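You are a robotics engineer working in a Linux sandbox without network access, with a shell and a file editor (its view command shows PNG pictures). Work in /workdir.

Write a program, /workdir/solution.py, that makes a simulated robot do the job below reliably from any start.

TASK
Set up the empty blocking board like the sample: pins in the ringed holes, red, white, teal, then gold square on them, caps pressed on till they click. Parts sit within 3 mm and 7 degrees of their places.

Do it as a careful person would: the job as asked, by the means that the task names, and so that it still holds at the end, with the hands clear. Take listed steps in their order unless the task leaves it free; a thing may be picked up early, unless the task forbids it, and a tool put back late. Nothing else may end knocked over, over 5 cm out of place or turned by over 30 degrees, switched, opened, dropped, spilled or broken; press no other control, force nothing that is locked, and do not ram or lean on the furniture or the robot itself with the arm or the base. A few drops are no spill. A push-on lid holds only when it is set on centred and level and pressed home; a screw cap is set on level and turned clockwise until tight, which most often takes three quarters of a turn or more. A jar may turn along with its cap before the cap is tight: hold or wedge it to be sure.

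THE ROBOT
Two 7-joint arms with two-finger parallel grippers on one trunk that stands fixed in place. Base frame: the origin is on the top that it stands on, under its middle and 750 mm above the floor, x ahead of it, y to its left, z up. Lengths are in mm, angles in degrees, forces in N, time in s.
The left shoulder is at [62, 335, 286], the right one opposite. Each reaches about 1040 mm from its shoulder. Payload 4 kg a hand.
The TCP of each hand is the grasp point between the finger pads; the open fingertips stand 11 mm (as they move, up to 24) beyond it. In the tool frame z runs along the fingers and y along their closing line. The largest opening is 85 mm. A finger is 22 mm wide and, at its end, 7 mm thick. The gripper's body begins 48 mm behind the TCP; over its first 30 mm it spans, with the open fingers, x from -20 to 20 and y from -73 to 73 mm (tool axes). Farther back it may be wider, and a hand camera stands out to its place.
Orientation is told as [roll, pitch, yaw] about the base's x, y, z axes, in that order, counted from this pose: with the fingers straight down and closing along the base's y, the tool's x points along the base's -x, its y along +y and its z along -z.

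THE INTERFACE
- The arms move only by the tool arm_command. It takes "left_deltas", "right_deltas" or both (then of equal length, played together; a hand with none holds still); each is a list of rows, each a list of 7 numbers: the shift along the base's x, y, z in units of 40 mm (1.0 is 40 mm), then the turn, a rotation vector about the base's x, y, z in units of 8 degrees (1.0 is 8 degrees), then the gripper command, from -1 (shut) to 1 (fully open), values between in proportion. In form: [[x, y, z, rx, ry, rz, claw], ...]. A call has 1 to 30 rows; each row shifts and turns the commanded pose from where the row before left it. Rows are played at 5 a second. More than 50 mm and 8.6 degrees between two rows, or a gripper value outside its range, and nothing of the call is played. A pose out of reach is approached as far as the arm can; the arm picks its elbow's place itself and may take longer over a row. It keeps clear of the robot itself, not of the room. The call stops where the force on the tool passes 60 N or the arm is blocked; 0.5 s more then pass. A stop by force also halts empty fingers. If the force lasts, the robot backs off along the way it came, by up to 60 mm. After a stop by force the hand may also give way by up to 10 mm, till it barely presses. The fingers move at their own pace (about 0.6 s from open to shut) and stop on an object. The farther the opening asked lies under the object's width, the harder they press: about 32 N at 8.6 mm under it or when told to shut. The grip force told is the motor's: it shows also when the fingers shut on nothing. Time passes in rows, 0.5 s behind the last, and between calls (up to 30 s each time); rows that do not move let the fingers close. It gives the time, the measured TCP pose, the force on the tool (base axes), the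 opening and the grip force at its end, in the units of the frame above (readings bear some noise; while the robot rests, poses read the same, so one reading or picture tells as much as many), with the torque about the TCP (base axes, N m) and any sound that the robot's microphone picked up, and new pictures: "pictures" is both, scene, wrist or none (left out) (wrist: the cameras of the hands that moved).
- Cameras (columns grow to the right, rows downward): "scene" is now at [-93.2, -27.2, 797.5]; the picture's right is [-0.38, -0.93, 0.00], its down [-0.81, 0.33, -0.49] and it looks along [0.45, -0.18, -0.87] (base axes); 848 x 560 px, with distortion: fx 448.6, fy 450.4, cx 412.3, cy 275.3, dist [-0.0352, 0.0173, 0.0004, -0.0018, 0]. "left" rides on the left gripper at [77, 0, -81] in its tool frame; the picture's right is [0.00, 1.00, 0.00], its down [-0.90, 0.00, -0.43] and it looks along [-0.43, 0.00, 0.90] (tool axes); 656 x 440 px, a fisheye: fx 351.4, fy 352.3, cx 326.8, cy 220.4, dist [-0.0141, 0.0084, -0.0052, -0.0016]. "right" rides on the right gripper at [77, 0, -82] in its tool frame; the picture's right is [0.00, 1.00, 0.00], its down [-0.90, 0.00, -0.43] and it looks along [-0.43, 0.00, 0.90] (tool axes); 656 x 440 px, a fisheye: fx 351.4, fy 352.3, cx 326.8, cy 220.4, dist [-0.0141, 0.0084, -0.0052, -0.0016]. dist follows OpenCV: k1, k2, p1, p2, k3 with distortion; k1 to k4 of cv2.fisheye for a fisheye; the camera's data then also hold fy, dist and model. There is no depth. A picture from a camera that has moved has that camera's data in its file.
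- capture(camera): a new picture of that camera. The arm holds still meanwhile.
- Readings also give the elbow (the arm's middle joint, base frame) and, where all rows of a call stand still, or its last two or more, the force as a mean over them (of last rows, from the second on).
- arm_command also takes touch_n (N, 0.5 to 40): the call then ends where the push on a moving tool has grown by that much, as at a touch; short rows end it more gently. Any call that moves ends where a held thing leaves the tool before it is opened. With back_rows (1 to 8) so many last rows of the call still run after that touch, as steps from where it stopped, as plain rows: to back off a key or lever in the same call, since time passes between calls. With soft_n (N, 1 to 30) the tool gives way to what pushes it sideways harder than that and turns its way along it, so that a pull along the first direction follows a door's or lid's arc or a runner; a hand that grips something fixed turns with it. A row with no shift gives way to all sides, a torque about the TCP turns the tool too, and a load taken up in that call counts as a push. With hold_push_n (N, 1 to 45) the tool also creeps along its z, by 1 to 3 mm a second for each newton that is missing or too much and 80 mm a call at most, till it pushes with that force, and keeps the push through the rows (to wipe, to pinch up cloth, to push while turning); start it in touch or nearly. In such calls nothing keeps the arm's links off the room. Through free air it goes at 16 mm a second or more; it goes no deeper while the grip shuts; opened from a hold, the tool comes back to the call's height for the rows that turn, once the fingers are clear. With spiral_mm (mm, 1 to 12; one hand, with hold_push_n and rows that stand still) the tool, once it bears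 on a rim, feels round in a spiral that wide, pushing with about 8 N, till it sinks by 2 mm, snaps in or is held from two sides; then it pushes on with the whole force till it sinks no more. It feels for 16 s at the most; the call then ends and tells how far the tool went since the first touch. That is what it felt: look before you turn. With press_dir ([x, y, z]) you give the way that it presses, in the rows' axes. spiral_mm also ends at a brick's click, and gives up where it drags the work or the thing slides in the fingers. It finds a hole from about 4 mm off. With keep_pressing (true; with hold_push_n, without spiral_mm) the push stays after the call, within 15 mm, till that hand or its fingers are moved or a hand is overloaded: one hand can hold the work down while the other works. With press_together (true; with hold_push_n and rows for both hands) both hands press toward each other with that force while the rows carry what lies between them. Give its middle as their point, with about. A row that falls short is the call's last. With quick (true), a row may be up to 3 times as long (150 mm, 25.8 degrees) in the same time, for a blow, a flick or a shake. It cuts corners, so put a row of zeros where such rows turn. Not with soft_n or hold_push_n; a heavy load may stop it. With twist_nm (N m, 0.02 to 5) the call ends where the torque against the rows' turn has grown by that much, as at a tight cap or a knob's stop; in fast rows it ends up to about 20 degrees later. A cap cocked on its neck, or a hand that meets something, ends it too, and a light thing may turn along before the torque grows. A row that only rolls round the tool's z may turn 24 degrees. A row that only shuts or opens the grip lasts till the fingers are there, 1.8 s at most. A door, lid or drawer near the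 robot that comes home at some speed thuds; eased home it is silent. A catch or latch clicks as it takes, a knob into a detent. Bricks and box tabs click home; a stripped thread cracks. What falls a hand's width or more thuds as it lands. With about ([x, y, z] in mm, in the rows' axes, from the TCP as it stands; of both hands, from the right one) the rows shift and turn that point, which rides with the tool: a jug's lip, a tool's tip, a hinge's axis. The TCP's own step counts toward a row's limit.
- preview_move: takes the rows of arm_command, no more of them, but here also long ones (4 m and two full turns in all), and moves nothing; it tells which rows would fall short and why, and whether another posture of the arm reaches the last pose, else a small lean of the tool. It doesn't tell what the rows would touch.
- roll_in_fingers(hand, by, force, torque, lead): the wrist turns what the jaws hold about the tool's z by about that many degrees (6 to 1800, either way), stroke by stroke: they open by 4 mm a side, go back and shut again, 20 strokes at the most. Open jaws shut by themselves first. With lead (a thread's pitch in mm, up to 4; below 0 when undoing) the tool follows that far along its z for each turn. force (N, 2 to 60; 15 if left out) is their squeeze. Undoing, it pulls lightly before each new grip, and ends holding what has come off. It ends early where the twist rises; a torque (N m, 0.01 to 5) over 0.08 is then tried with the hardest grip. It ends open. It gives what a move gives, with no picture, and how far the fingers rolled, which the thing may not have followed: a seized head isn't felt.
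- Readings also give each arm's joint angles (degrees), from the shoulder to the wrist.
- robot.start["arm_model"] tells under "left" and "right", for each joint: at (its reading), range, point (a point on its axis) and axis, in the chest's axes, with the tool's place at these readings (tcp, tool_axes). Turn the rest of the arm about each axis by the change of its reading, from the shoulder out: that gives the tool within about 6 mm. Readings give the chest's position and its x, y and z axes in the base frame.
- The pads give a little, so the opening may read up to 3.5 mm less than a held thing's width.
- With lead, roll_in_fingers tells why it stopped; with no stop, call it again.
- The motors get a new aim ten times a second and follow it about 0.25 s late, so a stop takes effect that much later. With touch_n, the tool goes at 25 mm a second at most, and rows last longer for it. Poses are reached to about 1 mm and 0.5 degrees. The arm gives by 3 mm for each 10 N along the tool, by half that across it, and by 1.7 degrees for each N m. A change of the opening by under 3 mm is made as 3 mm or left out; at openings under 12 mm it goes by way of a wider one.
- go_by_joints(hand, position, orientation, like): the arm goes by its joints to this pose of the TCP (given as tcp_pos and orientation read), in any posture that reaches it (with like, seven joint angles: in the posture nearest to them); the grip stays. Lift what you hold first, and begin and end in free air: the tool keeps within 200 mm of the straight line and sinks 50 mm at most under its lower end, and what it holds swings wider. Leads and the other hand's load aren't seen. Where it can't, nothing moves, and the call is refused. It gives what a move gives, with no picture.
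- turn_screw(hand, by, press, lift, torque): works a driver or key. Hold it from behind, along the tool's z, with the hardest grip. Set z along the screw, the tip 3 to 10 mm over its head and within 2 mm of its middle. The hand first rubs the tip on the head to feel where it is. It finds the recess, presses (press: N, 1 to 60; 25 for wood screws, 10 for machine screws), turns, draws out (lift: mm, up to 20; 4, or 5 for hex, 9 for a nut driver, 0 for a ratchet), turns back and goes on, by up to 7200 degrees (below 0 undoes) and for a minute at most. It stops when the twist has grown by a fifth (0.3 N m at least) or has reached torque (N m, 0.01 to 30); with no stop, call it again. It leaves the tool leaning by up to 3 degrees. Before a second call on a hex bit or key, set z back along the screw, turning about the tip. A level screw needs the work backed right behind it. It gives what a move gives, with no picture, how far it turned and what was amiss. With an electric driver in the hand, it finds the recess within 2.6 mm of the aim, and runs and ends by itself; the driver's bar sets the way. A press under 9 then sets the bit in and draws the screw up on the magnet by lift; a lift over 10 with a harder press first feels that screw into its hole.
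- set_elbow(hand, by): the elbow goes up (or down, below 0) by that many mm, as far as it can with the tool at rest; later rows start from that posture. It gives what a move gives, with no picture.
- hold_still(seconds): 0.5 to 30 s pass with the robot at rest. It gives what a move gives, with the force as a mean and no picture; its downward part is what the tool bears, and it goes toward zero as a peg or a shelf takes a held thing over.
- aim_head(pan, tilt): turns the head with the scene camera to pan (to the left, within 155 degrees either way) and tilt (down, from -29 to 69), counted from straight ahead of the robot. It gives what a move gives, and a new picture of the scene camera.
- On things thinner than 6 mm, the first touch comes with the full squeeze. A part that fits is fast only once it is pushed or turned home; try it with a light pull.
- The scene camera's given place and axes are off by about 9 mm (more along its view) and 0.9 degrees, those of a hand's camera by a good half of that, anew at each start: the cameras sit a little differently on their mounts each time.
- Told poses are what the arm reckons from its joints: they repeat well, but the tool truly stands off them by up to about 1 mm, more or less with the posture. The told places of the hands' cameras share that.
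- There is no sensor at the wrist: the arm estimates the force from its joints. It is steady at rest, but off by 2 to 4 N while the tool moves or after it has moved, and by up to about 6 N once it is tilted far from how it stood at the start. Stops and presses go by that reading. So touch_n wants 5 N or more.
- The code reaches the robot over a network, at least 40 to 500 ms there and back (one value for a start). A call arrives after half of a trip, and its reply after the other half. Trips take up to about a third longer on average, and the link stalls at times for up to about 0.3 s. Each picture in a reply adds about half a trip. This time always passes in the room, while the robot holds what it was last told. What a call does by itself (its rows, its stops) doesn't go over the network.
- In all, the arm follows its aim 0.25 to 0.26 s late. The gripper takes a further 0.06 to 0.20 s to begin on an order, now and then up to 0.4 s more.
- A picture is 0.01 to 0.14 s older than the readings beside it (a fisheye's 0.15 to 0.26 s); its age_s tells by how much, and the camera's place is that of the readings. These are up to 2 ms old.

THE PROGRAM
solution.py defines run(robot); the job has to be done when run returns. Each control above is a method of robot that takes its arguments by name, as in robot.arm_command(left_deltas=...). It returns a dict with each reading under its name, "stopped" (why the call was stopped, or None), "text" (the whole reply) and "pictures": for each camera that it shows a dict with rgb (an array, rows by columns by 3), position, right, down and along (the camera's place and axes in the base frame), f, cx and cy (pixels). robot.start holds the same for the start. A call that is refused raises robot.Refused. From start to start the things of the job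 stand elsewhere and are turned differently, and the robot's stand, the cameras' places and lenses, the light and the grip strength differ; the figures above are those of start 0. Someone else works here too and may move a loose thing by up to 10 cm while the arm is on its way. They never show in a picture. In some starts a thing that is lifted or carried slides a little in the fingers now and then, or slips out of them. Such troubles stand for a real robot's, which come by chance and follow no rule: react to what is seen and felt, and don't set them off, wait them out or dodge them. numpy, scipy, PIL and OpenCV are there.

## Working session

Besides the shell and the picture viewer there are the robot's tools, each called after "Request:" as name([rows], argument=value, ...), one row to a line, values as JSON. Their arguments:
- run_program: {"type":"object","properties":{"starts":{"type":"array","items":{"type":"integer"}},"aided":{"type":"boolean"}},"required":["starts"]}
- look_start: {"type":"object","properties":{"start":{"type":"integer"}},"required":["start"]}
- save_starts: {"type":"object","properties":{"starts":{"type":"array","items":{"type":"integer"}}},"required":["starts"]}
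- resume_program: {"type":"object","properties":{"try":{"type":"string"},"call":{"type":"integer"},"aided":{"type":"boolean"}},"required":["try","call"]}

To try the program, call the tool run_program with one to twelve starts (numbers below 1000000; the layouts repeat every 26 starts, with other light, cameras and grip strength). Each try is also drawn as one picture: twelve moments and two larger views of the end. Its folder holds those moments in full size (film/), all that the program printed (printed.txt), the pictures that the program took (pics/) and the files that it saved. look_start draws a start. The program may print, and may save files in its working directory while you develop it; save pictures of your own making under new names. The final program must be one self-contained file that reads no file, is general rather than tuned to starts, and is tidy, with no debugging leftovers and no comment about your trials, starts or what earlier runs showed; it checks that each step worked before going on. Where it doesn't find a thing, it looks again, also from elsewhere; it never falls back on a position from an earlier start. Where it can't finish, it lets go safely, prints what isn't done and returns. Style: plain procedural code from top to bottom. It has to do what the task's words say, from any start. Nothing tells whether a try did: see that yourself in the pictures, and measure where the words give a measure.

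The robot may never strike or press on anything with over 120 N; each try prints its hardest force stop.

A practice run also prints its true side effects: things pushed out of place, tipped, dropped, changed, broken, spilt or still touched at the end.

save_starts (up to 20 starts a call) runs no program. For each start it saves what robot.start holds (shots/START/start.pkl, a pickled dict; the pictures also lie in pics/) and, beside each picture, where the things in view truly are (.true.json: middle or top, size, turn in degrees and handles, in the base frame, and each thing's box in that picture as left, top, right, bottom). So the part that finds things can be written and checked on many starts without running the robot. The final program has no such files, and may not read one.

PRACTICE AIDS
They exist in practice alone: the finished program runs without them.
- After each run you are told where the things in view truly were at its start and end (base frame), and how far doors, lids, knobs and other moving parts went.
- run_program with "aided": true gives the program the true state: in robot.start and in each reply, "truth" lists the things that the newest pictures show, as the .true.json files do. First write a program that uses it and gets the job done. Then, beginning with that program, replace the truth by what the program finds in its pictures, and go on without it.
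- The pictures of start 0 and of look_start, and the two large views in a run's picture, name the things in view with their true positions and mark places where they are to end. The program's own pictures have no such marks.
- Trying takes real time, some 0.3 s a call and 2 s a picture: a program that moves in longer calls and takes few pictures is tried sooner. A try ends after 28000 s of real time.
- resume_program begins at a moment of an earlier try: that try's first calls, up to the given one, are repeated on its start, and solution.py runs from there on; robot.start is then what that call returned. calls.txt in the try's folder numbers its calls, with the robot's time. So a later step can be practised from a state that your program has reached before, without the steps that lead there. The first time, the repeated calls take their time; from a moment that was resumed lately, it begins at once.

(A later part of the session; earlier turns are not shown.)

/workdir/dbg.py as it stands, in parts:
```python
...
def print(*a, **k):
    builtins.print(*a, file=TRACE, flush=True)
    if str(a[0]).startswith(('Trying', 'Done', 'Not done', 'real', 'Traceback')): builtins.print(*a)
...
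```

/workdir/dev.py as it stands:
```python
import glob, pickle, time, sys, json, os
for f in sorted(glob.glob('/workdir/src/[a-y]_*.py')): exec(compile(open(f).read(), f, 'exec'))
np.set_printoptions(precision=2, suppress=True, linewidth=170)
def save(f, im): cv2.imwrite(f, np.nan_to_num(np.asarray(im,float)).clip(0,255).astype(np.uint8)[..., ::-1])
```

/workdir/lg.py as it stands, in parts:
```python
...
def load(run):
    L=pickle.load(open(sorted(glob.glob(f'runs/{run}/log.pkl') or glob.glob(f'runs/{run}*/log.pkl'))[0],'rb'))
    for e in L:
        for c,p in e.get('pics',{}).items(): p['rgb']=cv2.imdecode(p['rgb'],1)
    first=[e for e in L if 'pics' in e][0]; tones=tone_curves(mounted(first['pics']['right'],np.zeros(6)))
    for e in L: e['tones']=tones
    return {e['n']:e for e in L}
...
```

```bash
cd /workdir; cat src/m_motion.py src/o_room.py src/s_run.py
```

```text
# ------------------------------------------------------------------ motion

SHOULDER = np.array([62.0, -335.0, 286.0])
UPPER_ARM, FOREARM, WRIST = 421.0, 314.0, 310.0
SWIVELS = np.radians(np.arange(-50, 51, 10.0))[:, None]
EYE, SIGHT = np.array([77.0, 0.0, -82.0]), np.array([-0.43, 0.0, 0.9])
HOME = np.array([460.0, -230.0, 280.0]), np.array([0.0, 0.0, 180.0])
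TALLEST, SAG = 80.0, 55.0
HANG = {None: 25.0, 'pin': 68.0, 'square': 32.0, 'cap': 28.0}    # how far hand and load reach under the TCP
HELD_WIDTHS = {'pin': (3.5, 9.0), 'square': (50.0, 62.0), 'cap': (11.0, 19.0)}


class Missed(Exception):
    """A step did not come out as it should."""


class Stuck(Missed):
    """The arm can't get there from its present posture."""


def stance(yaw, pitch=0.0, roll=0.0):
    """An attitude, with its yaw inside the span that the wrist turns through."""
    return np.array([roll, pitch, (yaw - 10.0) % 360 + 10.0])


def attitude_of(axes):
    roll, pitch, yaw = Rotation.from_matrix(axes @ DOWN).as_euler('xyz', degrees=True)
    return stance(yaw, pitch, roll)


def azimuth(place):
    return bearing(place[:2] - SHOULDER[:2])


def within_reach(place, attitude):
    return 262 < np.linalg.norm(place - WRIST * tool_axes(attitude)[:, 2] - SHOULDER) < 724


def twist(start, end, axis):
    return np.degrees(np.arctan2((np.cross(start, end) * axis).sum(-1), (start * end).sum(-1)))


def posture(place, attitude):
    """The easiest elbow-up posture for a pose: its strain (1 with the wrist at its ends), joint angles and elbow."""
    axes = tool_axes(attitude)
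    span = place - WRIST * axes[:, 2] - SHOULDER
    length, way = np.linalg.norm(span), unit(span)
    along = min((UPPER_ARM ** 2 - FOREARM ** 2 + length ** 2) / (2 * length), UPPER_ARM - 1)
    side = unit(np.cross(UP, way))
    out = np.cos(SWIVELS) * np.cross(way, side) + np.sin(SWIVELS) * side
    elbows = along * way + np.sqrt(UPPER_ARM ** 2 - along ** 2) * out
    upper, fore = unit(elbows), unit(span - elbows)
    second, fourth, sixth = unit(np.cross(UP, upper)), unit(np.cross(upper, fore)), unit(np.cross(fore, axes[:, 2]))
    second *= np.sign(second @ side + 1e-9)[:, None]
    joints = np.stack([twist(heading(90), second, UP), twist(UP, upper, second), twist(second, fourth, -upper),
                       twist(upper, fore, fourth), twist(fourth, sixth, -fore), twist(fore, axes[:, 2], sixth),
                       twist(sixth, -axes[:, 1], -axes[:, 2])], -1)
    strains = (np.abs(joints[:, 4:]) / [175, 117, 175]).max(-1)
    best = np.argmin(strains ** 6 + 0.5 * SWIVELS[:, 0] ** 2)
    return strains[best], joints[best], SHOULDER + elbows[best]


def strain(place, attitude):
    return posture(place, attitude)[0] if within_reach(place, attitude) else np.inf


def heard(reply):
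    """Keep a reply's readings."""
    roll, pitch, yaw = reply['right_orientation']
    before = S['attitude'][2]
    S['at'] = np.array(reply['right_tcp_pos'], float)
    S['attitude'] = np.array([roll, pitch, before + wrap(yaw - before)])
    S['axes'] = tool_axes(S['attitude'])
    S['force'] = np.array(reply['right_force'], float)
    S['elbow'] = np.array(reply['right_elbow'], float)
    S['width'] = reply['right_gripper_width']
    S['sounds'] += reply.get('heard') or ''
    return reply


def forget_aim():
    S['aim'] = (S['at'], S['attitude'])


def rows_between(start, end, claw, pace, spin):
    shift, change = end[0] - start[0], end[1] - start[1]
    span = np.hypot(change[1], abs(change[0]) + abs(change[2]))
    count = int(max(np.ceil(np.linalg.norm(shift) / pace), np.ceil(span / spin)))
    axes = [tool_axes(start[1] + change * k / max(count, 1)) for k in range(count + 1)]
    return [[*map(float, shift / count / 40), *map(float, turn_between(a, b) / 8), claw]
            for a, b in zip(axes, axes[1:])]


def rows_through(poses, pace, spin):
    return [row for a, b in zip(poses, poses[1:]) for row in rows_between(a, b, S['claw'], pace, spin)]


def still(count):
    return [[0.0] * 6 + [S['claw']]] * count


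def play(rows, **options):
    """Play rows on the working arm, under half a turn in each call; gives why it stopped, or None."""
    for first in range(0, len(rows), 21):
        reply = heard(S['robot'].arm_command(right_deltas=rows[first:first + 21], **options))
        if reply['stopped']:
            forget_aim()
            if S['held']:
                check_held()
            return reply['stopped']
    return None


def still_held():
    """Whether the jaws still hold what they took."""
    if S['held'] and not HELD_WIDTHS[S['held']][0] < S['width'] < HELD_WIDTHS[S['held']][1]:
        S.update(held=None, lost=S['at'], caps=[])
    return S['held'] is not None


def check_held():
    thing = S['held']
    if not still_held():
        raise Missed(f'the {thing} is not in the hand')


def arrived(place, attitude):
    return np.linalg.norm(S['at'] - place) < 6 and np.abs(S['attitude'] - attitude).max() < 3


def path(poses, pace=40.0, rest=0):
    """Go through poses (place, attitude), pace mm a row at most, then rest for some rows."""
    place, attitude = poses[-1]
    for stops in (poses, poses[-1:]):
        if play(rows_through([S['aim']] + stops, pace, 8.2) + still(rest)):
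            raise Missed('the arm was stopped on its way')
        if arrived(place, attitude):
            settled = 0.4 * (rest >= 2)
            S['aim'] = (place + settled * (S['at'] - place), attitude + settled * (S['attitude'] - attitude))
            return
        forget_aim()
        if np.linalg.norm(S['at'] - place) > 30 or np.linalg.norm(S['force']) > 9:
            break
    raise Stuck('the arm fell short')


def move(place, attitude=None, **options):
    path([(np.array(place, float), S['aim'][1] if attitude is None else attitude)], **options)


def push(place, force, pace):
    """Go straight toward a place; True if the push on the tool grew by that force on the way."""
    start, attitude = S['aim']
    end = S['aim'] = (np.array(place, float), attitude)
    stopped = play(rows_through([(start, attitude), end], pace, 8.2), touch_n=force)
    if stopped and 'as much as was asked' in stopped:
        way = unit(end[0] - start)
        S['aim'] = (start + way * ((S['at'] - start) @ way), attitude)
    return stopped is not None


def feel(place, force, pace):
    """Go straight toward a place; True if the tool met something. The force reading wavers, so a touch has to repeat."""
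    stop = None
    for _ in range(5):
        if not push(place, force, pace):
            return False
        if stop is not None and np.linalg.norm(S['at'] - stop) < 1.5:
            break
        stop = S['at']
    return True


def thread(mouth, attitude, sink, step=0.0):
    """Lower the held thing until its point is sink mm into a mouth; False if it doesn't go in.

    With a step, it is lifted after a miss and tried that far beside."""
    offsets = [np.zeros(2)] + ([*step * circle(6), *2 * step * circle(12)] if step else [])
    stops = []
    for _ in range(len(offsets)):
        offset = offsets.pop(0)
        place, _ = holding_at(mouth + np.r_[offset, 0], attitude, S['point'])
        move(place + 13 * UP, attitude, pace=20, rest=3)
        S['sounds'] = ''
        met = feel(place - sink * UP, 6, 2.0)
        stop = S['at'][2] - place[2]
        print('thread', offset, met, stop, S['sounds'])
        if not met or 'snap' in S['sounds'] or stop < max([0] + [height for height, _ in stops]) - 0.7 * sink:
            return True
        stops.append((stop, offset))
        offsets[:0] = [spot for height, spot in stops if height < stop - 0.7 * sink][:1]
        move(np.r_[S['aim'][0][:2], place[2] + 13], pace=10)
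    return False


def clear_height():
    """The TCP's height at which the hand and its load pass over everything."""
    return TALLEST + 10 + HANG[S['held']]


def rise(more=0.0):
    place = S['aim'][0]
    if place[2] < clear_height() + more - 1:
        move([place[0], place[1], clear_height() + more], pace=20)


def route(start, end):
    """Poses that lead up, across and down to a pose, as low as the arm's reach allows."""
    for extra in (0, 40, 80, 140, 0):
        a, b = [(np.r_[place[:2], max(place[2], clear_height() + extra)], attitude) for place, attitude in (start, end)]
        if all(within_reach(a[0] + t * (b[0] - a[0]), a[1] + t * (b[1] - a[1])) for t in np.linspace(0, 1, 15)):
            break
    return [a, b, end]


def rehearse(poses):
    """What the arm would fall short of on a way through these poses; empty if nothing."""
    pace, spin = 60.0, 12.0
    while len(rows_through([S['aim']] + poses, pace, spin)) > 30:
        pace, spin = 1.2 * pace, 1.2 * spin
    text = S['robot'].preview_move(right_deltas=rows_through([S['aim']] + poses, pace, spin) or still(1))['text']
    return text if 'would fall short' in text else ''


def swing(place, attitude):
    """Go by the joints into the easiest posture for a pose; False if the arm finds no way."""
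    try:
        reply = heard(S['robot'].go_by_joints(hand='right', position=place.tolist(), orientation=wrap(attitude).tolist(),
                                              like=posture(place, attitude)[1].tolist()))
    except S['robot'].Refused as why:
        print('refused', place, attitude, why)
        return False
    S['attitude'][2] = attitude[2] + wrap(S['attitude'][2] - attitude[2])
    forget_aim()
    if S['held']:
        check_held()
    if reply['stopped']:
        raise Missed('the arm was stopped on its way')
    return True


def toward_home(pose, share):
    return [now + share * (home - now) for now, home in zip(pose, HOME)]


def travel(place, attitude, rest=3):
    """Go to a pose over the top of everything: in a line where that keeps the elbow up, else by the joints."""
    poses = route(S['aim'], (place, attitude))
    sagged = np.linalg.norm(S['elbow'] - posture(*S['aim'])[2]) > 110
    try:
        if sagged or abs(attitude[2] - S['aim'][1][2]) > 70 or rehearse(poses):
            rise(SAG)
            above = np.r_[place[:2], max(place[2], clear_height() + SAG)], attitude
            for share in (0.0, 0.3, 0.6):
                via = toward_home(above, share)
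                if swing(*via) or swing(*HOME) and swing(*via):
                    break
                move(*toward_home(S['aim'], 0.35))
            else:
                raise Stuck('the arm found no way')
            poses = [above] * (share > 0) + [(place, attitude)]
        path(poses, rest=rest)
    except Missed:
        S['failed'].append((place, attitude))
        raise


def alike(a, b):
    return apart(a[0], b[0]) < 8 and np.abs(a[1] - b[1]).max() < 7


def best_plan(plans):
    """The poses of the cheapest of some plans (cost, poses) that the arm can take with ease and that has not failed."""
    rated = []
    for cost, poses in plans:
        strains = np.array([strain(*pose) for pose in poses])
        if strains.max() < 0.97:
            failures = sum(alike(pose, other) for pose in poses for other in S['failed'])
            rated.append((cost + 4 * (strains ** 6).sum() + 4 * failures, poses))
    for _, poses in sorted(rated, key=lambda plan: plan[0])[:14]:
        trouble = rehearse(route(S['aim'], poses[0]))
        if not trouble or 'another posture of the arm reaches' in trouble:
            return poses
    raise Stuck('no way was found to reach the place')


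def close_in(pose, what):
    """Lower the open fingers round a thing."""
    feel(pose[0], 8, 6)
    if np.linalg.norm(S['at'] - pose[0]) > 2.5 or np.abs(S['attitude'] - pose[1]).max() > 2:
        S['failed'].append(pose)
        raise Missed(f'the fingers did not get round the {what}')


def set_opening(opening):
    """The opening that the fingers take along with the next rows."""
    S['claw'] = float(np.clip(opening / 42.5 - 1, -1, 1))


def grip(opening):
    set_opening(opening)
    play(still(1))


def take(thing, opening, point, axis, over=None):
    """Shut the fingers on a thing. Note a point and an axis of it in the hand, and the attitude for setting it down."""
    grip(opening)
    if not HELD_WIDTHS[thing][0] < S['width'] < HELD_WIDTHS[thing][1]:
        raise Missed(f'the fingers did not get hold of the {thing}')
    axis = axis @ S['axes']
    axis = unit(axis * ([1, 0, 1] if abs(axis[1]) < 0.8 else [0, 1, 0]))
    S.update(held=thing, point=(point - S['at']) @ S['axes'] * [1, 0, 1], axis=axis, over=over, origin=S['aim'], misses=0)


def release(opening):
    check_held()
    grip(opening)
    S['held'] = None


def tip_reach(opening):
    """How far the fingertips stand beyond the TCP."""
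    return np.sqrt(57.5 ** 2 - (opening / 2 - 5.7) ** 2) - 33.0


def hold_point(attitude, width, opening, depth):
    """Where in the tool's frame a thing's middle lies if the fingertips reach depth mm below it."""
    up = tool_axes(attitude)[2]
    point = np.array([-11 * np.clip(up[0] / 0.707, -1, 1), 0, tip_reach(width)])
    lowest = tip_reach(width) * up[2] - 11 * abs(up[0]) - (opening / 2 + 7) * abs(up[1])
    way = up * [1, 0, 1]
    return point + way * (lowest + depth - point @ up) / (way @ up)


def holding_at(middle, attitude, point):
    """The pose that has a point of the tool's frame at a place."""
    return np.asarray(middle[:3], float) - tool_axes(attitude) @ point, attitude


def raised(pose, by):
    return pose[0] + by * UP, pose[1]


# -------------------------------------------------------- room for the hand

def pin_tops():
    return placed(S['board'], CORNERS, PIN_TOP - BOARD_TOP)


def standing_pins():
    """The tops of the pins that are set, and of those that wait in the rack."""
    done = [k for k in range(4) if k not in S['open']]
    return np.vstack([pin_tops()[done], placed(S['rack'], SLOTS[len(done) + 1:], PIN_TOP - RACK_TOP)])


def hand_points():
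    """Points on the outside of the hand and its camera, in the tool's frame."""
    points, spread = [], max(21.25 * (S['claw'] + 1), 13)
    for z in np.arange(20, -100, -8.0):
        wide, thick = np.interp(-z, [-24, 27, 70], [spread + 8, spread + 32, 67]), np.interp(-z, [0, 30, 70, 90], [12, 22, 24, 45])
        points += [(x, side * wide, z) for x in (-thick, 0, thick) for side in (-1, 1)]
        points += [(side * thick, y * wide, z) for y in (-0.5, 0.5) for side in (-1, 1) if z < 0]
    points += [EYE + [x, y, z] for x in (-22, 0, 22) for y in (-30, -10, 10, 30) for z in (-20, 20)]
    return np.array(points)


def is_table(rgb):
    return (rgb.max(-1) < 125) & (np.ptp(rgb, axis=-1) < 0.2 * rgb.max(-1) + 7)


def crowding(poses):
    """For each pose, how many points of the hand lie where no picture has shown free air."""
    points = np.array([place + hand_points() @ tool_axes(attitude).T for place, attitude in poses])
    taken = points[..., 2] < TALLEST + 4
    known = np.zeros_like(taken)
    for cam in [cam for cam, _ in S['overviews'][-3:]] + S['views'][-4:]:
        pixels = project(cam, points)
        rgb = sample(cam['rgb'], pixels)
        shown = np.isfinite(rgb[..., 0]) & ~hidden_by_hand(cam, pixels)
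        known |= shown
        taken &= ~(shown & (is_table(np.nan_to_num(rgb)) | (pinkness(np.nan_to_num(rgb)) > 0)))
    for frame, half in ((S['rack'], RACK_HALF), (S['board'], np.array([BOARD_HALF] * 2))):
        over = within(frame, points, half + 12)
        taken = np.where(over, within(frame, points, half) & (points[..., 2] < frame[2]), taken & known)
    for top in standing_pins():
        taken |= (apart(points, top) < 17) & (points[..., 2] < TALLEST + 2)
    return taken.sum(-1)


def within(frame, points, half):
    local = (points - frame[:3]) @ np.array([heading(frame[3]), heading(frame[3] + 90)]).T
    return (np.abs(local) < half).all(-1)


def roomiest(plans):
    counts = crowding([poses[0] for _, poses in plans])
    return best_plan([(cost + count, poses) for (cost, poses), count in zip(plans, counts)])


# ----------------------------------------------------------------- the job

def park_other_arm(robot):
    place, attitude = np.array(robot.start['left_tcp_pos'], float), np.array(robot.start['left_orientation'], float)
    swerve = -bearing(place - SHOULDER * [1, -1, 1])
    end = np.array([420.0, 335.0, 340.0]), attitude + [0, 0, swerve]
    heard(robot.arm_command(left_deltas=rows_between((place, attitude), end, 1.0, 40.0, 8.0)))
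    forget_aim()


def get_clear(miss):
    """Lift the hand over everything, whatever state it is in, and unwind an arm that is stuck."""
    stuck = isinstance(miss, Stuck)
    for _ in range(3):
        try:
            rise(SAG * stuck)
            break
        except Missed:
            stuck = True
            forget_aim()
    if stuck:
        swing(*HOME)


def put_back():
    """Set what the hand holds down where it was taken, and lift the hand clear."""
    try:
        if still_held():
            place, attitude = S['origin']
            travel(place + 25 * UP, attitude)
            feel(place, 6, 3)
            release(S['width'] + 12)
            S['lost'] = S['at']
        rise()
    except Missed as miss:
        get_clear(miss)


def persist(step, *details):
    """Do a step, and again after each miss, until one kind of miss keeps coming."""
    misses = []
    while True:
        try:
            return step(*details)
        except Missed as miss:
            misses.append(str(miss))
            if misses.count(misses[-1]) > (2 if 'not found' in misses[-1] else 5) or len(misses) > 14:
                raise
            print(f'Trying again: {miss}.')
            get_clear(miss)
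            S['misses'] += 1
            if S['misses'] >= 3:
                put_back()


def inspect():
    """Check in a last picture that there is a cap on every pin."""
    cam = overlook_board()
    if not all(pink_at(cam, top) for top in pin_tops()):
        raise Missed('a cap does not show on its pin')


def begin(robot):
    S.update({'robot': robot, 'fix': np.zeros(6), 'tones': None, 'claw': 1.0, 'attitude': np.zeros(3), 'sounds': '',
              'held': None, 'lost': None, 'misses': 0, 'failed': [], 'views': [], 'overviews': [],
              'board': None, 'rack': None, 'sample': None, 'squares': {}, 'taken': [], 'caps': [],
              'open': [0, 1, 2, 3], 'bare': [0, 1, 2, 3], 'to press': []})
    scene = robot.start['pictures']['scene']
    note_sample(mounted(toned(scene, tone_curves(mounted(scene, S['fix']))), S['fix']))
    park_other_arm(robot)


def run(robot):
    begin(robot)
    steps = [('finding the board', calibrate), ('finding the rack', note_table)]
    steps += [(f'pin {number}', set_pin) for number in (1, 2, 3, 4)]
    steps += [(f'the {colour} square', lay_square, level) for level, colour in enumerate(COLOURS)]
    steps += [(f'cap {number}', cap_pin) for number in (1, 2, 3, 4)]
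    steps += [('the last check', inspect)]
    try:
        swing(*HOME)
        while steps:
            persist(*steps[0][1:])
            steps.pop(0)
        print('Done: the board is set up like the sample.')
    except Missed as miss:
        print(f"Not done: {', '.join(step[0] for step in steps)} ({miss}).")
        get_clear(miss)
        put_back()
```

```bash
cd /workdir; cat src/a_geom.py src/n_look.py; cat dbg.py; cat lg.py; cat ed.py
```

```text
"""Set up the blocking board: four pins, four granny squares, four caps."""
import cv2
import numpy as np
from scipy import ndimage
from scipy.optimize import least_squares
from scipy.spatial.transform import Rotation

# Sizes of the parts, in mm.
BOARD_TOP, BOARD_HALF, PITCH, HOLE_R = 22.0, 55.0, 19.0, 3.2
GRID = np.array([(i, j) for i in range(-2, 3) for j in range(-2, 3)]) * PITCH
CORNERS = np.array([(1, 1), (-1, 1), (-1, -1), (1, -1)]) * PITCH

DOWN = np.diag([-1.0, 1.0, -1.0])
UP = np.array([0.0, 0.0, 1.0])
TABLE_GREY = np.array([55.0, 51.0, 49.0])
S = {}


# ---------------------------------------------------------------- geometry

def turn(vector):
    """Rotation matrix of a rotation vector in degrees."""
    return Rotation.from_rotvec(np.radians(vector)).as_matrix()


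def turn_between(start, end):
    return np.degrees(Rotation.from_matrix(end @ start.T).as_rotvec())


def tool_axes(attitude):
    """Tool axes of (roll, pitch, yaw); a positive pitch raises the camera, a negative one lowers it."""
    return Rotation.from_euler('xyz', attitude, degrees=True).as_matrix() @ DOWN


def heading(yaw):
    return np.array([np.cos(np.radians(yaw)), np.sin(np.radians(yaw)), 0.0])


def bearing(vector):
    return np.degrees(np.arctan2(vector[1], vector[0]))


def wrap(angle, period=360.0):
    return (angle + period / 2) % period - period / 2


def apart(a, b):
    return np.linalg.norm(np.asarray(a)[..., :2] - np.asarray(b)[..., :2], axis=-1)


def unit(vector):
    return vector / np.linalg.norm(vector, axis=-1, keepdims=True)


def placed(frame, local, up=0.0):
    """Base points of plane points in a level frame (x, y, z, yaw)."""
    local = np.asarray(local, float)
    return (np.asarray(frame[:3]) + local[..., :1] * heading(frame[3])
            + local[..., 1:2] * heading(frame[3] + 90) + up * UP)


def mesh(half_u, half_v, step):
    u, v = np.meshgrid(np.arange(-half_u, half_u + 1e-6, step), np.arange(-half_v, half_v + 1e-6, step))
    return np.stack([u, v], -1)


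def circle(count):
    a = np.arange(count) * 2 * np.pi / count
    return np.stack([np.cos(a), np.sin(a)], -1)


# ----------------------------------------------------------------- cameras

def mounted(picture, fix):
    """The picture's camera, with the error of its mount (shift, turn) taken out."""
    axes = np.array([picture['right'], picture['down'], picture['along']], float)
    u, _, vt = np.linalg.svd(axes)
    axes = u @ vt
    return dict(picture, eye=picture['position'] + fix[:3] @ axes, axes=turn(fix[3:]) @ axes, told=picture)


def project(cam, points):
    q = (points - cam['eye']) @ cam['axes'].T
    k = cam['dist']
    if cam['model'] == 'fisheye':
        r = np.hypot(q[..., 0], q[..., 1]) + 1e-9
        t = np.minimum(np.arctan2(r, q[..., 2]), 1.45)
        t2 = t * t
        s = t * (1 + t2 * (k[0] + t2 * (k[1] + t2 * (k[2] + t2 * k[3])))) / r
        x, y = q[..., 0] * s, q[..., 1] * s
    else:
        depth = np.maximum(q[..., 2], 1.0)
        a, b = q[..., 0] / depth, q[..., 1] / depth
        r2 = np.minimum(a * a + b * b, 2.0)
        s = 1 + r2 * (k[0] + r2 * (k[1] + r2 * k[4]))
        x = a * s + 2 * k[2] * a * b + k[3] * (r2 + 2 * a * a)
        y = b * s + k[2] * (r2 + 2 * b * b) + 2 * k[3] * a * b
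    return np.stack([cam['f'] * x + cam['cx'], cam['fy'] * y + cam['cy']], -1)


def rays(cam, pixels):
    """Unit directions, in the base frame, of pixels."""
    pixels = np.asarray(pixels, float)
    matrix = np.array([[cam['f'], 0, cam['cx']], [0, cam['fy'], cam['cy']], [0, 0, 1.0]])
    undo = cv2.fisheye.undistortPoints if cam['model'] == 'fisheye' else cv2.undistortPoints
    flat = undo(pixels.reshape(-1, 1, 2), matrix, np.asarray(cam['dist'], float)).reshape(-1, 2)
    return unit(np.c_[flat, np.ones(len(flat))] @ cam['axes']).reshape(pixels.shape[:-1] + (3,))


def on_level(cam, pixels, z):
    d = rays(cam, pixels)
    return cam['eye'] + d * ((z - cam['eye'][2]) / np.minimum(d[..., 2:], -1e-3))


def in_line(cam, point, z):
    """Where the line of sight to a point passes height z."""
    return cam['eye'] + (point[:3] - cam['eye']) * (z - cam['eye'][2]) / (point[2] - cam['eye'][2])


def sample(image, pixels):
    """Image values at pixel positions; NaN outside the picture."""
    flat = pixels.reshape(-1, 2).astype(np.float32)
    count = len(flat)
    flat = np.vstack([flat, np.zeros((-count % 512, 2), np.float32)]).reshape(-1, 512, 2)
    values = cv2.remap(np.asarray(image, np.float32), flat, None, cv2.INTER_LINEAR,
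                       borderMode=cv2.BORDER_CONSTANT, borderValue=(np.nan,) * 4)
    return values.reshape((-1,) + image.shape[2:])[:count].reshape(pixels.shape[:-1] + image.shape[2:])


def colours_at(cam, points):
    return sample(cam['rgb'], project(cam, points))


def hidden_by_hand(cam, pixels, margin=40):
    """Whether the fingers may cover these pixels of the hand camera."""
    spread = 1.2 * pixels[..., 1] + 2 * cam['opening'] - 275
    return (pixels[..., 1] > 235) & (np.abs(pixels[..., 0] - cam['cx']) < spread + margin)


def tone_curves(cam):
    """Curves for the three colours that give the table, as this picture shows it, one fixed grey."""
    pixels = project(cam, placed([430, -150, 0, 0], mesh(180, 250, 6)))
    rgb = sample(cam['rgb'], pixels)
    rgb = rgb[np.isfinite(rgb[..., 0]) & ((cam['model'] != 'fisheye') | (pixels[..., 1] < 235))]
    low, high = np.percentile(rgb.sum(1), [10, 40])
    table = rgb[(rgb.sum(1) >= low) & (rgb.sum(1) <= high)].mean(0)
    gains = TABLE_GREY / table * table[1] / TABLE_GREY[1]
    gamma = np.log(TABLE_GREY[1] / 255) / np.log(table[1] / 255)
    levels = np.stack([np.interp(np.arange(256), [0, 170, 255], [0, min(170 * gain, 240), 255]) for gain in gains], -1)
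    return np.round(255 * (levels / 255) ** gamma).astype(np.uint8)[None]


def toned(picture, curves):
    return dict(picture, rgb=cv2.LUT(np.ascontiguousarray(picture['rgb'], np.uint8), curves))


def disc_mean(image, outer, inner=-1.0):
    n = int(np.ceil(outer))
    r = np.linalg.norm(mesh(n, n, 1), axis=-1)
    kernel = ((r <= outer) & (r > inner)).astype(np.float32)
    return cv2.filter2D(image, -1, kernel / kernel.sum())


def peaks(score, least, apart):
    """Rows and columns of the local maxima above a level, the highest first."""
    top = (score >= ndimage.maximum_filter(score, apart)) & (score > least)
    rows, cols = np.nonzero(top)
    order = np.argsort(-score[rows, cols])
    return rows[order], cols[order]


def steepest(profiles, offsets):
    """Where along each profile (last axis) the value rises fastest, and how fast per mm."""
    slope = np.nan_to_num(np.gradient(profiles, offsets, axis=-1))
    slope = np.maximum(ndimage.gaussian_filter1d(slope, 1.0, axis=-1), 0)
    best = slope.max(-1)
    near = np.abs(np.arange(len(offsets)) - slope.argmax(-1)[..., None]) <= 5
    weight = np.maximum(slope - 0.5 * best[..., None], 0) * near + 1e-9
    whole = np.isfinite(profiles).all(-1)
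    return (weight * offsets).sum(-1) / weight.sum(-1), best * whole


# ------------------------------------------------------------ looking round

LOOKOUTS = ((440, -190, 120), (510, 0, 240), (290, -350, 130), (620, -220, 160), (300, -60, 200))


def look():
    """A picture of the hand camera, with its colour cast and its mount's error taken out."""
    picture = dict(S['robot'].capture(camera='right')['pictures']['right'], opening=S['width'])
    if S['tones'] is None:
        S['tones'] = tone_curves(mounted(picture, S['fix']))
    return mounted(toned(picture, S['tones']), S['fix'])


def viewpoint(target, attitude, height):
    """The pose at a height from which the hand camera has the target in the middle of its picture."""
    eye, sight = np.array([EYE, SIGHT]) @ tool_axes(attitude).T
    return np.asarray(target[:3], float) - eye + sight * (height + eye[2] - target[2]) / sight[2], attitude


def easy_view(target, yaw, pitch, height):
    """The pose for a picture of a place, as near to this attitude and height as is safe and within reach."""
    views = []
    for swerve in range(-180, 180, 20):
        for tilt in (0, -15, 15, -30):
            for extra in (0, 50, 110):
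                pose = viewpoint(target, stance(yaw + swerve, pitch + tilt), max(height, clear_height()) + extra)
                views.append((abs(swerve) / 30 + abs(tilt) / 8 + extra / 15, [pose]))
    return best_plan(views)[0]


def look_at(target, yaw, pitch=15.0, height=0.0):
    travel(*easy_view(target, yaw, pitch, height))
    return look()


def lookouts(near=None, recall=False):
    """Pictures from high up, with the places they show: first of a given place, then of all the table.

    With recall, those taken before come first."""
    yield from S['overviews'][-2:] if recall else []
    first = [] if near is None else [(near[0], near[1], azimuth(near) + 180)]
    for x, y, yaw in first + list(LOOKOUTS):
        spot = np.array([x, y, 0.0])
        S['overviews'].append((look_at(spot + 40 * heading(yaw), yaw, 20.0, 280.0), spot))
        yield S['overviews'][-1]


def seen_over(cam, point, frame, z):
    """How far from a frame's middle the line of sight to a point passes at height z."""
    if frame is None:
        return np.inf
    return apart(in_line(cam, point, z), frame)


def cap_spots(cam, z):
    """Where at height z a picture shows pink patches of a cap's size."""
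    spots = [(on_level(cam, pixel, z), area) for pixel, area in cap_blobs(cam)]
    return [spot for spot, area in spots
            if spot[0] > 0 and 40 < area * (np.linalg.norm(spot - cam['eye']) / cam['f']) ** 2 < 650]


def note_sample(cam):
    """The sample is known by its caps, which stand in a square."""
    tops = np.reshape(cap_spots(cam, CAP_SEATED), (-1, 3))
    for row in apart(tops[:, None], tops[None]):
        sides = tops[np.abs(row - 2 * PITCH) < 5]
        if S['sample'] is None and len(sides) == 2 and abs(apart(*sides) - 2.83 * PITCH) < 7:
            S['sample'] = sides.mean(0)


def board_in(cam):
    """Whether a picture shows the board where it stood; its frame is refined on that."""
    fit = fit_board(cam, S['board'])
    if fit is None or len(fit[1]) < 6 or apart(fit[0], S['board']) > 3 or abs(fit[0][3] - S['board'][3]) > 2.5:
        return False
    for way in np.round(circle(4)):
        beyond = np.r_[placed(fit[0], way * PITCH), fit[0][3]]
        if len(hole_centres(cam, beyond, np.nonzero(GRID @ way > PITCH)[0])[0]) >= 2:
            return False
    S['board'] = fit[0]
    return True


def find_board():
    """Find the board to be set up: at first the one with all its holes open, later the one near its old place."""
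    known = S['board']
    for cam, spot in lookouts(known):
        note_sample(cam)
        for count, frame in grid_guesses(cam, spot, 230):
            if known is None and count < 22 or known is not None and apart(frame, known) > 160:
                continue
            frame[:3] = in_line(cam, frame, BOARD_TOP)
            if seen_over(cam, frame, S['sample'], BOARD_TOP) < 70:
                continue
            close = look_at(frame, S['aim'][1][2], 15.0)
            for _, guess in grid_guesses(close, frame, 30)[:1]:
                fit = fit_board(close, guess)
                if fit is not None and np.ptp(GRID[fit[1]], axis=0).min() == 4 * PITCH:
                    S['board'] = fit[0]
                    if known is not None:
                        S['board'][3] = known[3] + wrap(fit[0][3] - known[3], 90)
                    return
    raise Missed('the board was not found')


def view_board(pose_of):
    """A picture that shows the board where it is known to be, from the pose that pose_of() gives for that place."""
    for _ in range(3):
        travel(*pose_of())
        cam = look()
        if S['held']:
            check_held()
        if board_in(cam):
            return cam
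        find_board()
    raise Missed('the board does not show past the hand')


def overlook_board():
    set_opening(85)
    return view_board(lambda: easy_view(S['board'], S['aim'][1][2], 18.0, 150.0))


def calibrate():
    """Find the error of the hand camera's mount from views of the empty board."""
    set_opening(85)
    find_board()
    views, side = [], azimuth(S['board'])
    for yaw, pitch, height, aside in ((180, 5, 110, 85), (245, 25, 105, 0), (240, -12, 180, 0), (180, 20, 210, 0),
                                      (180, 5, 110, -85), (110, 38, 105, 0), (110, -15, 105, 0)):
        travel(*viewpoint(S['board'][:3] + aside * heading(side + 90), stance(side + yaw, pitch), height))
        cam = look()
        for _, guess in grid_guesses(cam, S['board'], 20)[:1]:
            fit = fit_board(cam, guess)
            if fit is not None and len(fit[1]) >= 12:
                views.append((cam['told'], *fit))
    if len(views) < 5:
        raise Missed('the board did not show in enough views')
    fix, board, worst = solve_mount(views)
    print('calibration', fix, board, worst, len(views))
    if worst > 2.0:
        raise Missed('the views of the board disagree')
    S.update(fix=fix, board=board, overviews=[(mounted(cam['told'], fix), spot) for cam, spot in S['overviews']])


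def find_rack():
    """Refine the rack's frame on a picture from straight above."""
    known = S['rack']
    for frame in rack_candidates(known):
        for _ in range(2):
            cam = look_at(frame, frame[3] % 180 + 90, 24.0)
            score, guess = rack_guess(cam, frame, 100)
            if score < 0.6:
                break
            aimed, (frame, share) = frame, fit_block(cam, guess, RACK_HALF)
            print('rack', score, frame, share)
            if share > 0.5 and apart(frame, aimed) < 15:
                if known is not None:
                    frame[3] = known[3] + wrap(frame[3] - known[3], 180)
                S['rack'] = frame
                return
    raise Missed('the rack was not found')


def rack_candidates(known):
    if known is not None:
        yield known
    for cam, spot in lookouts(known, known is None):
        score, frame = rack_guess(cam, spot, 230)
        if score > 0.6:
            yield frame


import pickle, time, sys, traceback
np.set_printoptions(precision=2, suppress=True, linewidth=170)
LOG = []; DROPS = {}
TRACE = open('trace.txt', 'w')
import builtins
def print(*a, **k):
    builtins.print(*a, file=TRACE, flush=True)
    if str(a[0]).startswith(('Trying', 'Done', 'Not done', 'real', 'Traceback')): builtins.print(*a)
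class Logged:
    def __init__(self, robot):
        self.r = robot; self.start = robot.start; self.Refused = robot.Refused; self.n = 0
        self.last = None; self.count = {}; self.wait = None
    def inject(self, name, kw):
        held = S.get('held')
        if held != self.last or held and S['origin'] is not self.origin:
            self.last, self.origin, self.wait = held, S.get('origin'), None
            if held:
                self.count[held] = self.count.get(held, 0) + 1
                self.wait = DROPS.get((held, self.count[held]))
        if self.wait is None or name not in ('arm_command', 'go_by_joints'): return
        if name == 'go_by_joints':
            if self.wait > 20: self.wait -= 20; return
            rows = [[*((np.array(kw['position']) - S['at']) / 40 / 20).tolist(), 0, 0, 0, S['claw']]] * 20
        else:
            rows = kw['right_deltas']
            if self.wait >= len(rows) or 'touch_n' in kw: self.wait = max(self.wait - len(rows), 0); return
        k, self.wait = self.wait, None
        wide = min(1.0, (S['width'] + 9) / 42.5 - 1)
        more = [r[:6] + [wide] for r in (rows[k:] + [[0] * 7] * 3)[:3]]
        self.r.arm_command(right_deltas=rows[:k] + more + [[0] * 6 + [wide]] * 2)
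        r = self.r.arm_command(right_deltas=[[0] * 6 + [S['claw']]] * 3)
        builtins.print('injected', held, self.count[held], r['right_tcp_pos'])
        return dict(r, stopped='the held thing left the tool')
    def __getattr__(self, name):
        def call(**kw):
            who = [f.name for f in traceback.extract_stack()[:-1] if f.name not in ('call', 'play', 'path', 'move', 'run', '<module>', 'persist', 'inner', '_run_code', '_run_module_as_main', 'run_path', '_run_module_code')][-3:]
            if LOG and LOG[-1]['reply'].get('time_s', 0) > 1900: raise RuntimeError('too long')
            r = self.inject(name, kw) or getattr(self.r, name)(**kw); self.n += 1
            e = dict(n=self.n, name=name, who=who, reply={k: v for k, v in r.items() if k not in ('pictures',)}, fix=S.get('fix'), at=S.get('at'), axes=S.get('axes'),
                     state={k: (np.array(v) if isinstance(v, np.ndarray) else v) for k, v in S.items() if k in ('board', 'rack', 'held', 'point', 'sample', 'aim')})
            if r.get('pictures'):
                e['pics'] = {c: dict(p, rgb=cv2.imencode('.png', p['rgb'])[1]) for c, p in r['pictures'].items()}
            LOG.append(e)
            if name == 'preview_move':
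                if 'would fall short' in r['text']: print('  #%d preview' % self.n, '/'.join(who), r['text'][:260].replace('\n', ' '))
            elif name == 'capture':
                print('  #%d capture' % self.n, '/'.join(who))
            elif 'right_tcp_pos' in r:
                print('  #%d' % self.n, '/'.join(who), 't', r['time_s'], r['right_tcp_pos'], r['right_orientation'], 'F', r['right_force'], 'w', r['right_gripper_width'], r['right_grasp_force'],
                      'J', [round(j) for j in r['right_joint angles']], (r['stopped'] or '')[:90], r.get('heard') or '', r['text'][-300:] if 'spiral_mm' in kw else '')
            return r
        return call
def dump():
    pickle.dump(LOG, open('log.pkl', 'wb'))
def logged(job):
    def inner(robot):
        t = time.time()
        try:
            job(Logged(robot))
        except Exception:
            print(traceback.format_exc()[-700:].join(['Traceback ', '']))
        finally:
            dump(); print('real', round(time.time() - t))
    return inner
from dev import *
def load(run):
    L=pickle.load(open(sorted(glob.glob(f'runs/{run}/log.pkl') or glob.glob(f'runs/{run}*/log.pkl'))[0],'rb'))
    for e in L:
        for c,p in e.get('pics',{}).items(): p['rgb']=cv2.imdecode(p['rgb'],1)
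    first=[e for e in L if 'pics' in e][0]; tones=tone_curves(mounted(first['pics']['right'],np.zeros(6)))
    for e in L: e['tones']=tones
    return {e['n']:e for e in L}
def camof(e,fix=None): return mounted(dict(toned(e['pics']['right'],e['tones']),opening=e['reply'].get('right_gripper_width',30)), e['fix'] if fix is None else fix)
def truth(e,name): return [t for t in e['reply'].get('truth') or [] if t['name']==name]
if __name__=='__main__':
    L=load(sys.argv[1]); sc=float(sys.argv[2]); c=[int(v) for v in sys.argv[3].split(',')]; cols=int(sys.argv[4])
    ns=[int(k) for k in sys.argv[5:]] or [n for n in L if 'pics' in L[n]]
    ims=[]
    for k in ns:
        im=cv2.resize(L[k]['pics']['right']['rgb'][c[1]:c[3],c[0]:c[2]],None,fx=sc,fy=sc,interpolation=cv2.INTER_CUBIC if sc>1 else cv2.INTER_AREA)
        cv2.putText(im,str(k),(4,14),0,0.5,(255,255,0),1); ims.append(im)
    while len(ims)%cols: ims.append(ims[0]*0)
    save('/tmp/a.png',np.vstack([np.hstack(ims[i:i+cols]) for i in range(0,len(ims),cols)]))
def sub(f,a,b,cnt=1):
    f='/workdir/'+f; s=open(f).read(); assert a in s,(f,a); open(f,'w').write(s.replace(a,b,cnt))
def cut(f,a,b,new):
    f='/workdir/'+f; s=open(f).read(); i=s.index(a); j=s.index(b,i) if b else len(s); open(f,'w').write(s[:i]+new+s[j:])
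```

```bash
cd /workdir; cat t26.py t27.py t28.py; ls runs | tail -30; python t27.py slant2.pkl
```

```text
from lg import *
out=[]
for d in sorted(glob.glob('runs/029_start*')):
    if not os.path.exists(d+'/log.pkl'): continue
    L=load(d[5:]); k=0; nominal=None
    for n,e in L.items():
        st=e['state']
        if st['held']!='pin': nominal=None; k=0
        if 'pics' in e and st['held']=='pin' and 'view_board' in e['who'] and st['aim'][1][1]>30:
            if nominal is None: nominal=st['point']
            k+=1
            if k>2: continue
            c=camof(e); c.pop('told'); out.append((d[5:]+':%d'%n,c,e['at']+e['axes']@nominal,-heading(st['aim'][1][2])))
pickle.dump(out,open('slant2.pkl','wb')); print(len(out))
ims=[]
for name,c,foot,fw in out:
    g=placed(np.r_[foot,bearing(fw)],mesh(12,5,0.125))
    im=np.nan_to_num(colours_at(c,g)).swapaxes(0,1)[::-1].copy(); im[96+24,:8]=(0,255,0); cv2.putText(im,name[1:3]+name[9:],(0,10),0,.35,(255,255,255),1); ims.append(im)
while len(ims)%17: ims.append(ims[0]*0)
save('/tmp/a.png',np.vstack([np.hstack(ims[i:i+17]) for i in range(0,len(ims),17)]))
from dev import *
out=pickle.load(open(''+sys.argv[1]+'','rb'))
def foot_from_above(cam, foot, forward):
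    shifts = placed(np.r_[0, 0, 0, bearing(forward)], mesh(4.5, 0.75, 0.125))[..., None, :]
    arc = np.array([heading(bearing(-forward) + a) for a in np.linspace(-45, 45, 9)])
    inside, outside, beyond = [np.nan_to_num(colours_at(cam, foot + shifts + (PIN_R + d) * arc)).mean(-1) for d in (-0.7, 0.7, 2.0)]
    score = np.tanh((outside - inside - np.maximum(beyond - outside, 0)) / 20).mean(-1)
    score = cv2.GaussianBlur(np.median(outside - inside - 1.5*np.maximum(beyond - outside, 0),axis=-1), (0, 0), 1.5)
    score = score*(1-0.05 * np.linalg.norm(shifts[..., 0, :], axis=-1))
    at = np.unravel_index(score.argmax(), score.shape)
    return foot + shifts[at][0], score[at]
ims=[]
for name,c,foot,fw in out:
    f,s=foot_from_above(c,foot,fw)
    g=placed(np.r_[foot,bearing(fw)],mesh(12,5,0.125))
    im=np.nan_to_num(colours_at(c,g)).swapaxes(0,1)[::-1].copy(); cv2.putText(im,'%.0f'%s,(0,12),0,.5,(255,255,255),1); ims.append(im)
    u,v=(f-foot)@fw,(f-foot)@np.cross(UP,fw)
    for a in np.radians([-60,-30,0,30,60]): cv2.circle(im,(int(round(40+8*(v+3*np.sin(a)))),int(round(96-8*(u-3*np.cos(a))))),1,(0,255,0),-1)
while len(ims)%13: ims.append(ims[0]*0)
save('/tmp/a.png',cv2.resize(np.vstack([np.hstack(ims[i:i+13]) for i in range(0,len(ims),13)]),None,fx=1.3,fy=1.3))
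from dev import *
D=pickle.load(open('surv.pkl','rb'))
for d in D:
    known=[p for p in d['pins']+d['gone'] if p['tilt']<10 and 34<p['centre'][2]<40]
    lost=[p for p in d['pins'] if p not in known]
    known=np.array([[np.array(p['centre'])-16*UP,np.array(p['centre'])+32*UP] for p in known]).reshape(-1,2,3)
    S.update(board=d['board'],rack=d['rack']); t=time.time(); print(d['name'],[(p['centre'],p['tilt']) for p in lost],end=' ')
    new_rod([with_changes(dict(n,opening=0),o,known) for o,n in zip(d['old'],d['new'])],(d['board'][:2]+d['rack'][:2])/2)
print(time.time()-t)
027_start514
027_start515
027_start521
027_start522
027_start523
027_start524
027_start525
027_start526
028_start230
028_start513
028_start527
028_start528
028_start529
028_start530
028_start531
028_start532
028_start533
028_start534
028_start535
028_start536
029_start230
029_start512
029_start513
029_start514
029_start521
029_start523
029_start524
029_start526
029_start527
029_start532
```

View /tmp/a.png

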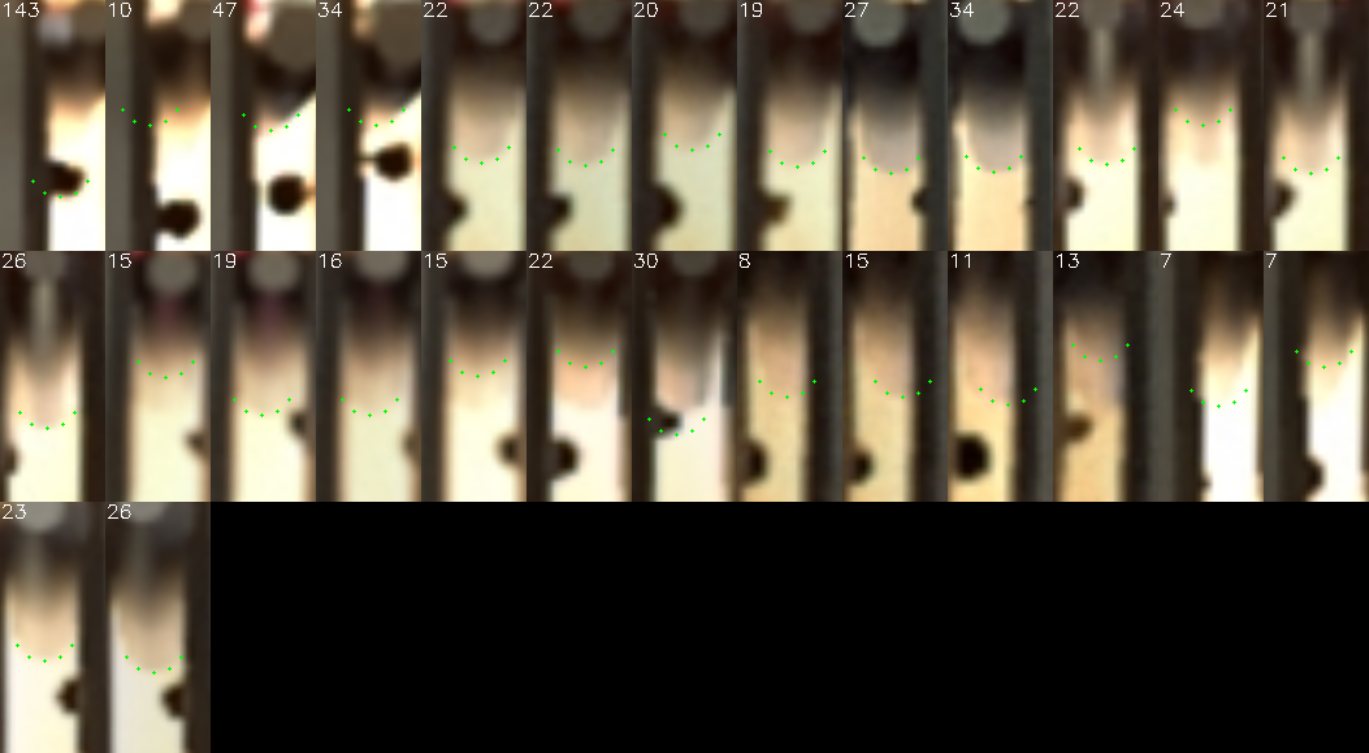

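```bash
cd /workdir; grep -n "sight_pin" runs/029_start524/trace.txt | grep capture | head -20; python - <<'E'
import pickle
from dev import *
out=pickle.load(open('slant2.pkl','rb'))
print([o[0] for o in out])
save('/tmp/b.png',np.hstack([out[k][1]['rgb'] for k in (0,12)]))
E
```

```text
50:  #67 capture sight_pin/view_board/look
57:  #74 capture sight_pin/view_board/look
87:  #105 capture sight_pin/view_board/look
94:  #112 capture sight_pin/view_board/look
171:  #197 capture sight_pin/view_board/look
178:  #204 capture sight_pin/view_board/look
187:  #212 capture sight_pin/view_board/look
196:  #220 capture sight_pin/view_board/look
205:  #228 capture sight_pin/view_board/look
214:  #236 capture sight_pin/view_board/look
223:  #244 capture sight_pin/view_board/look
234:  #253 capture sight_pin/view_board/look
241:  #260 capture sight_pin/view_board/look
250:  #268 capture sight_pin/view_board/look
259:  #276 capture sight_pin/view_board/look
268:  #284 capture sight_pin/view_board/look
277:  #292 capture sight_pin/view_board/look
286:  #300 capture sight_pin/view_board/look
297:  #309 capture sight_pin/view_board/look
304:  #316 capture sight_pin/view_board/look
['029_start230:215', '029_start230:222', '029_start230:448', '029_start230:455', '029_start512:159', '029_start512:166', '029_start512:283', '029_start512:290', '029_start513:184', '029_start513:191', '029_start521:155', '029_start521:162', '029_start521:258', '029_start521:265', '029_start523:127', '029_start523:134', '029_start523:252', '029_start523:259', '029_start524:197', '029_start524:204', '029_start526:147', '029_start526:154', '029_start526:301', '029_start526:308', '029_start527:234', '029_start527:241', '029_start532:156', '029_start532:163']
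```

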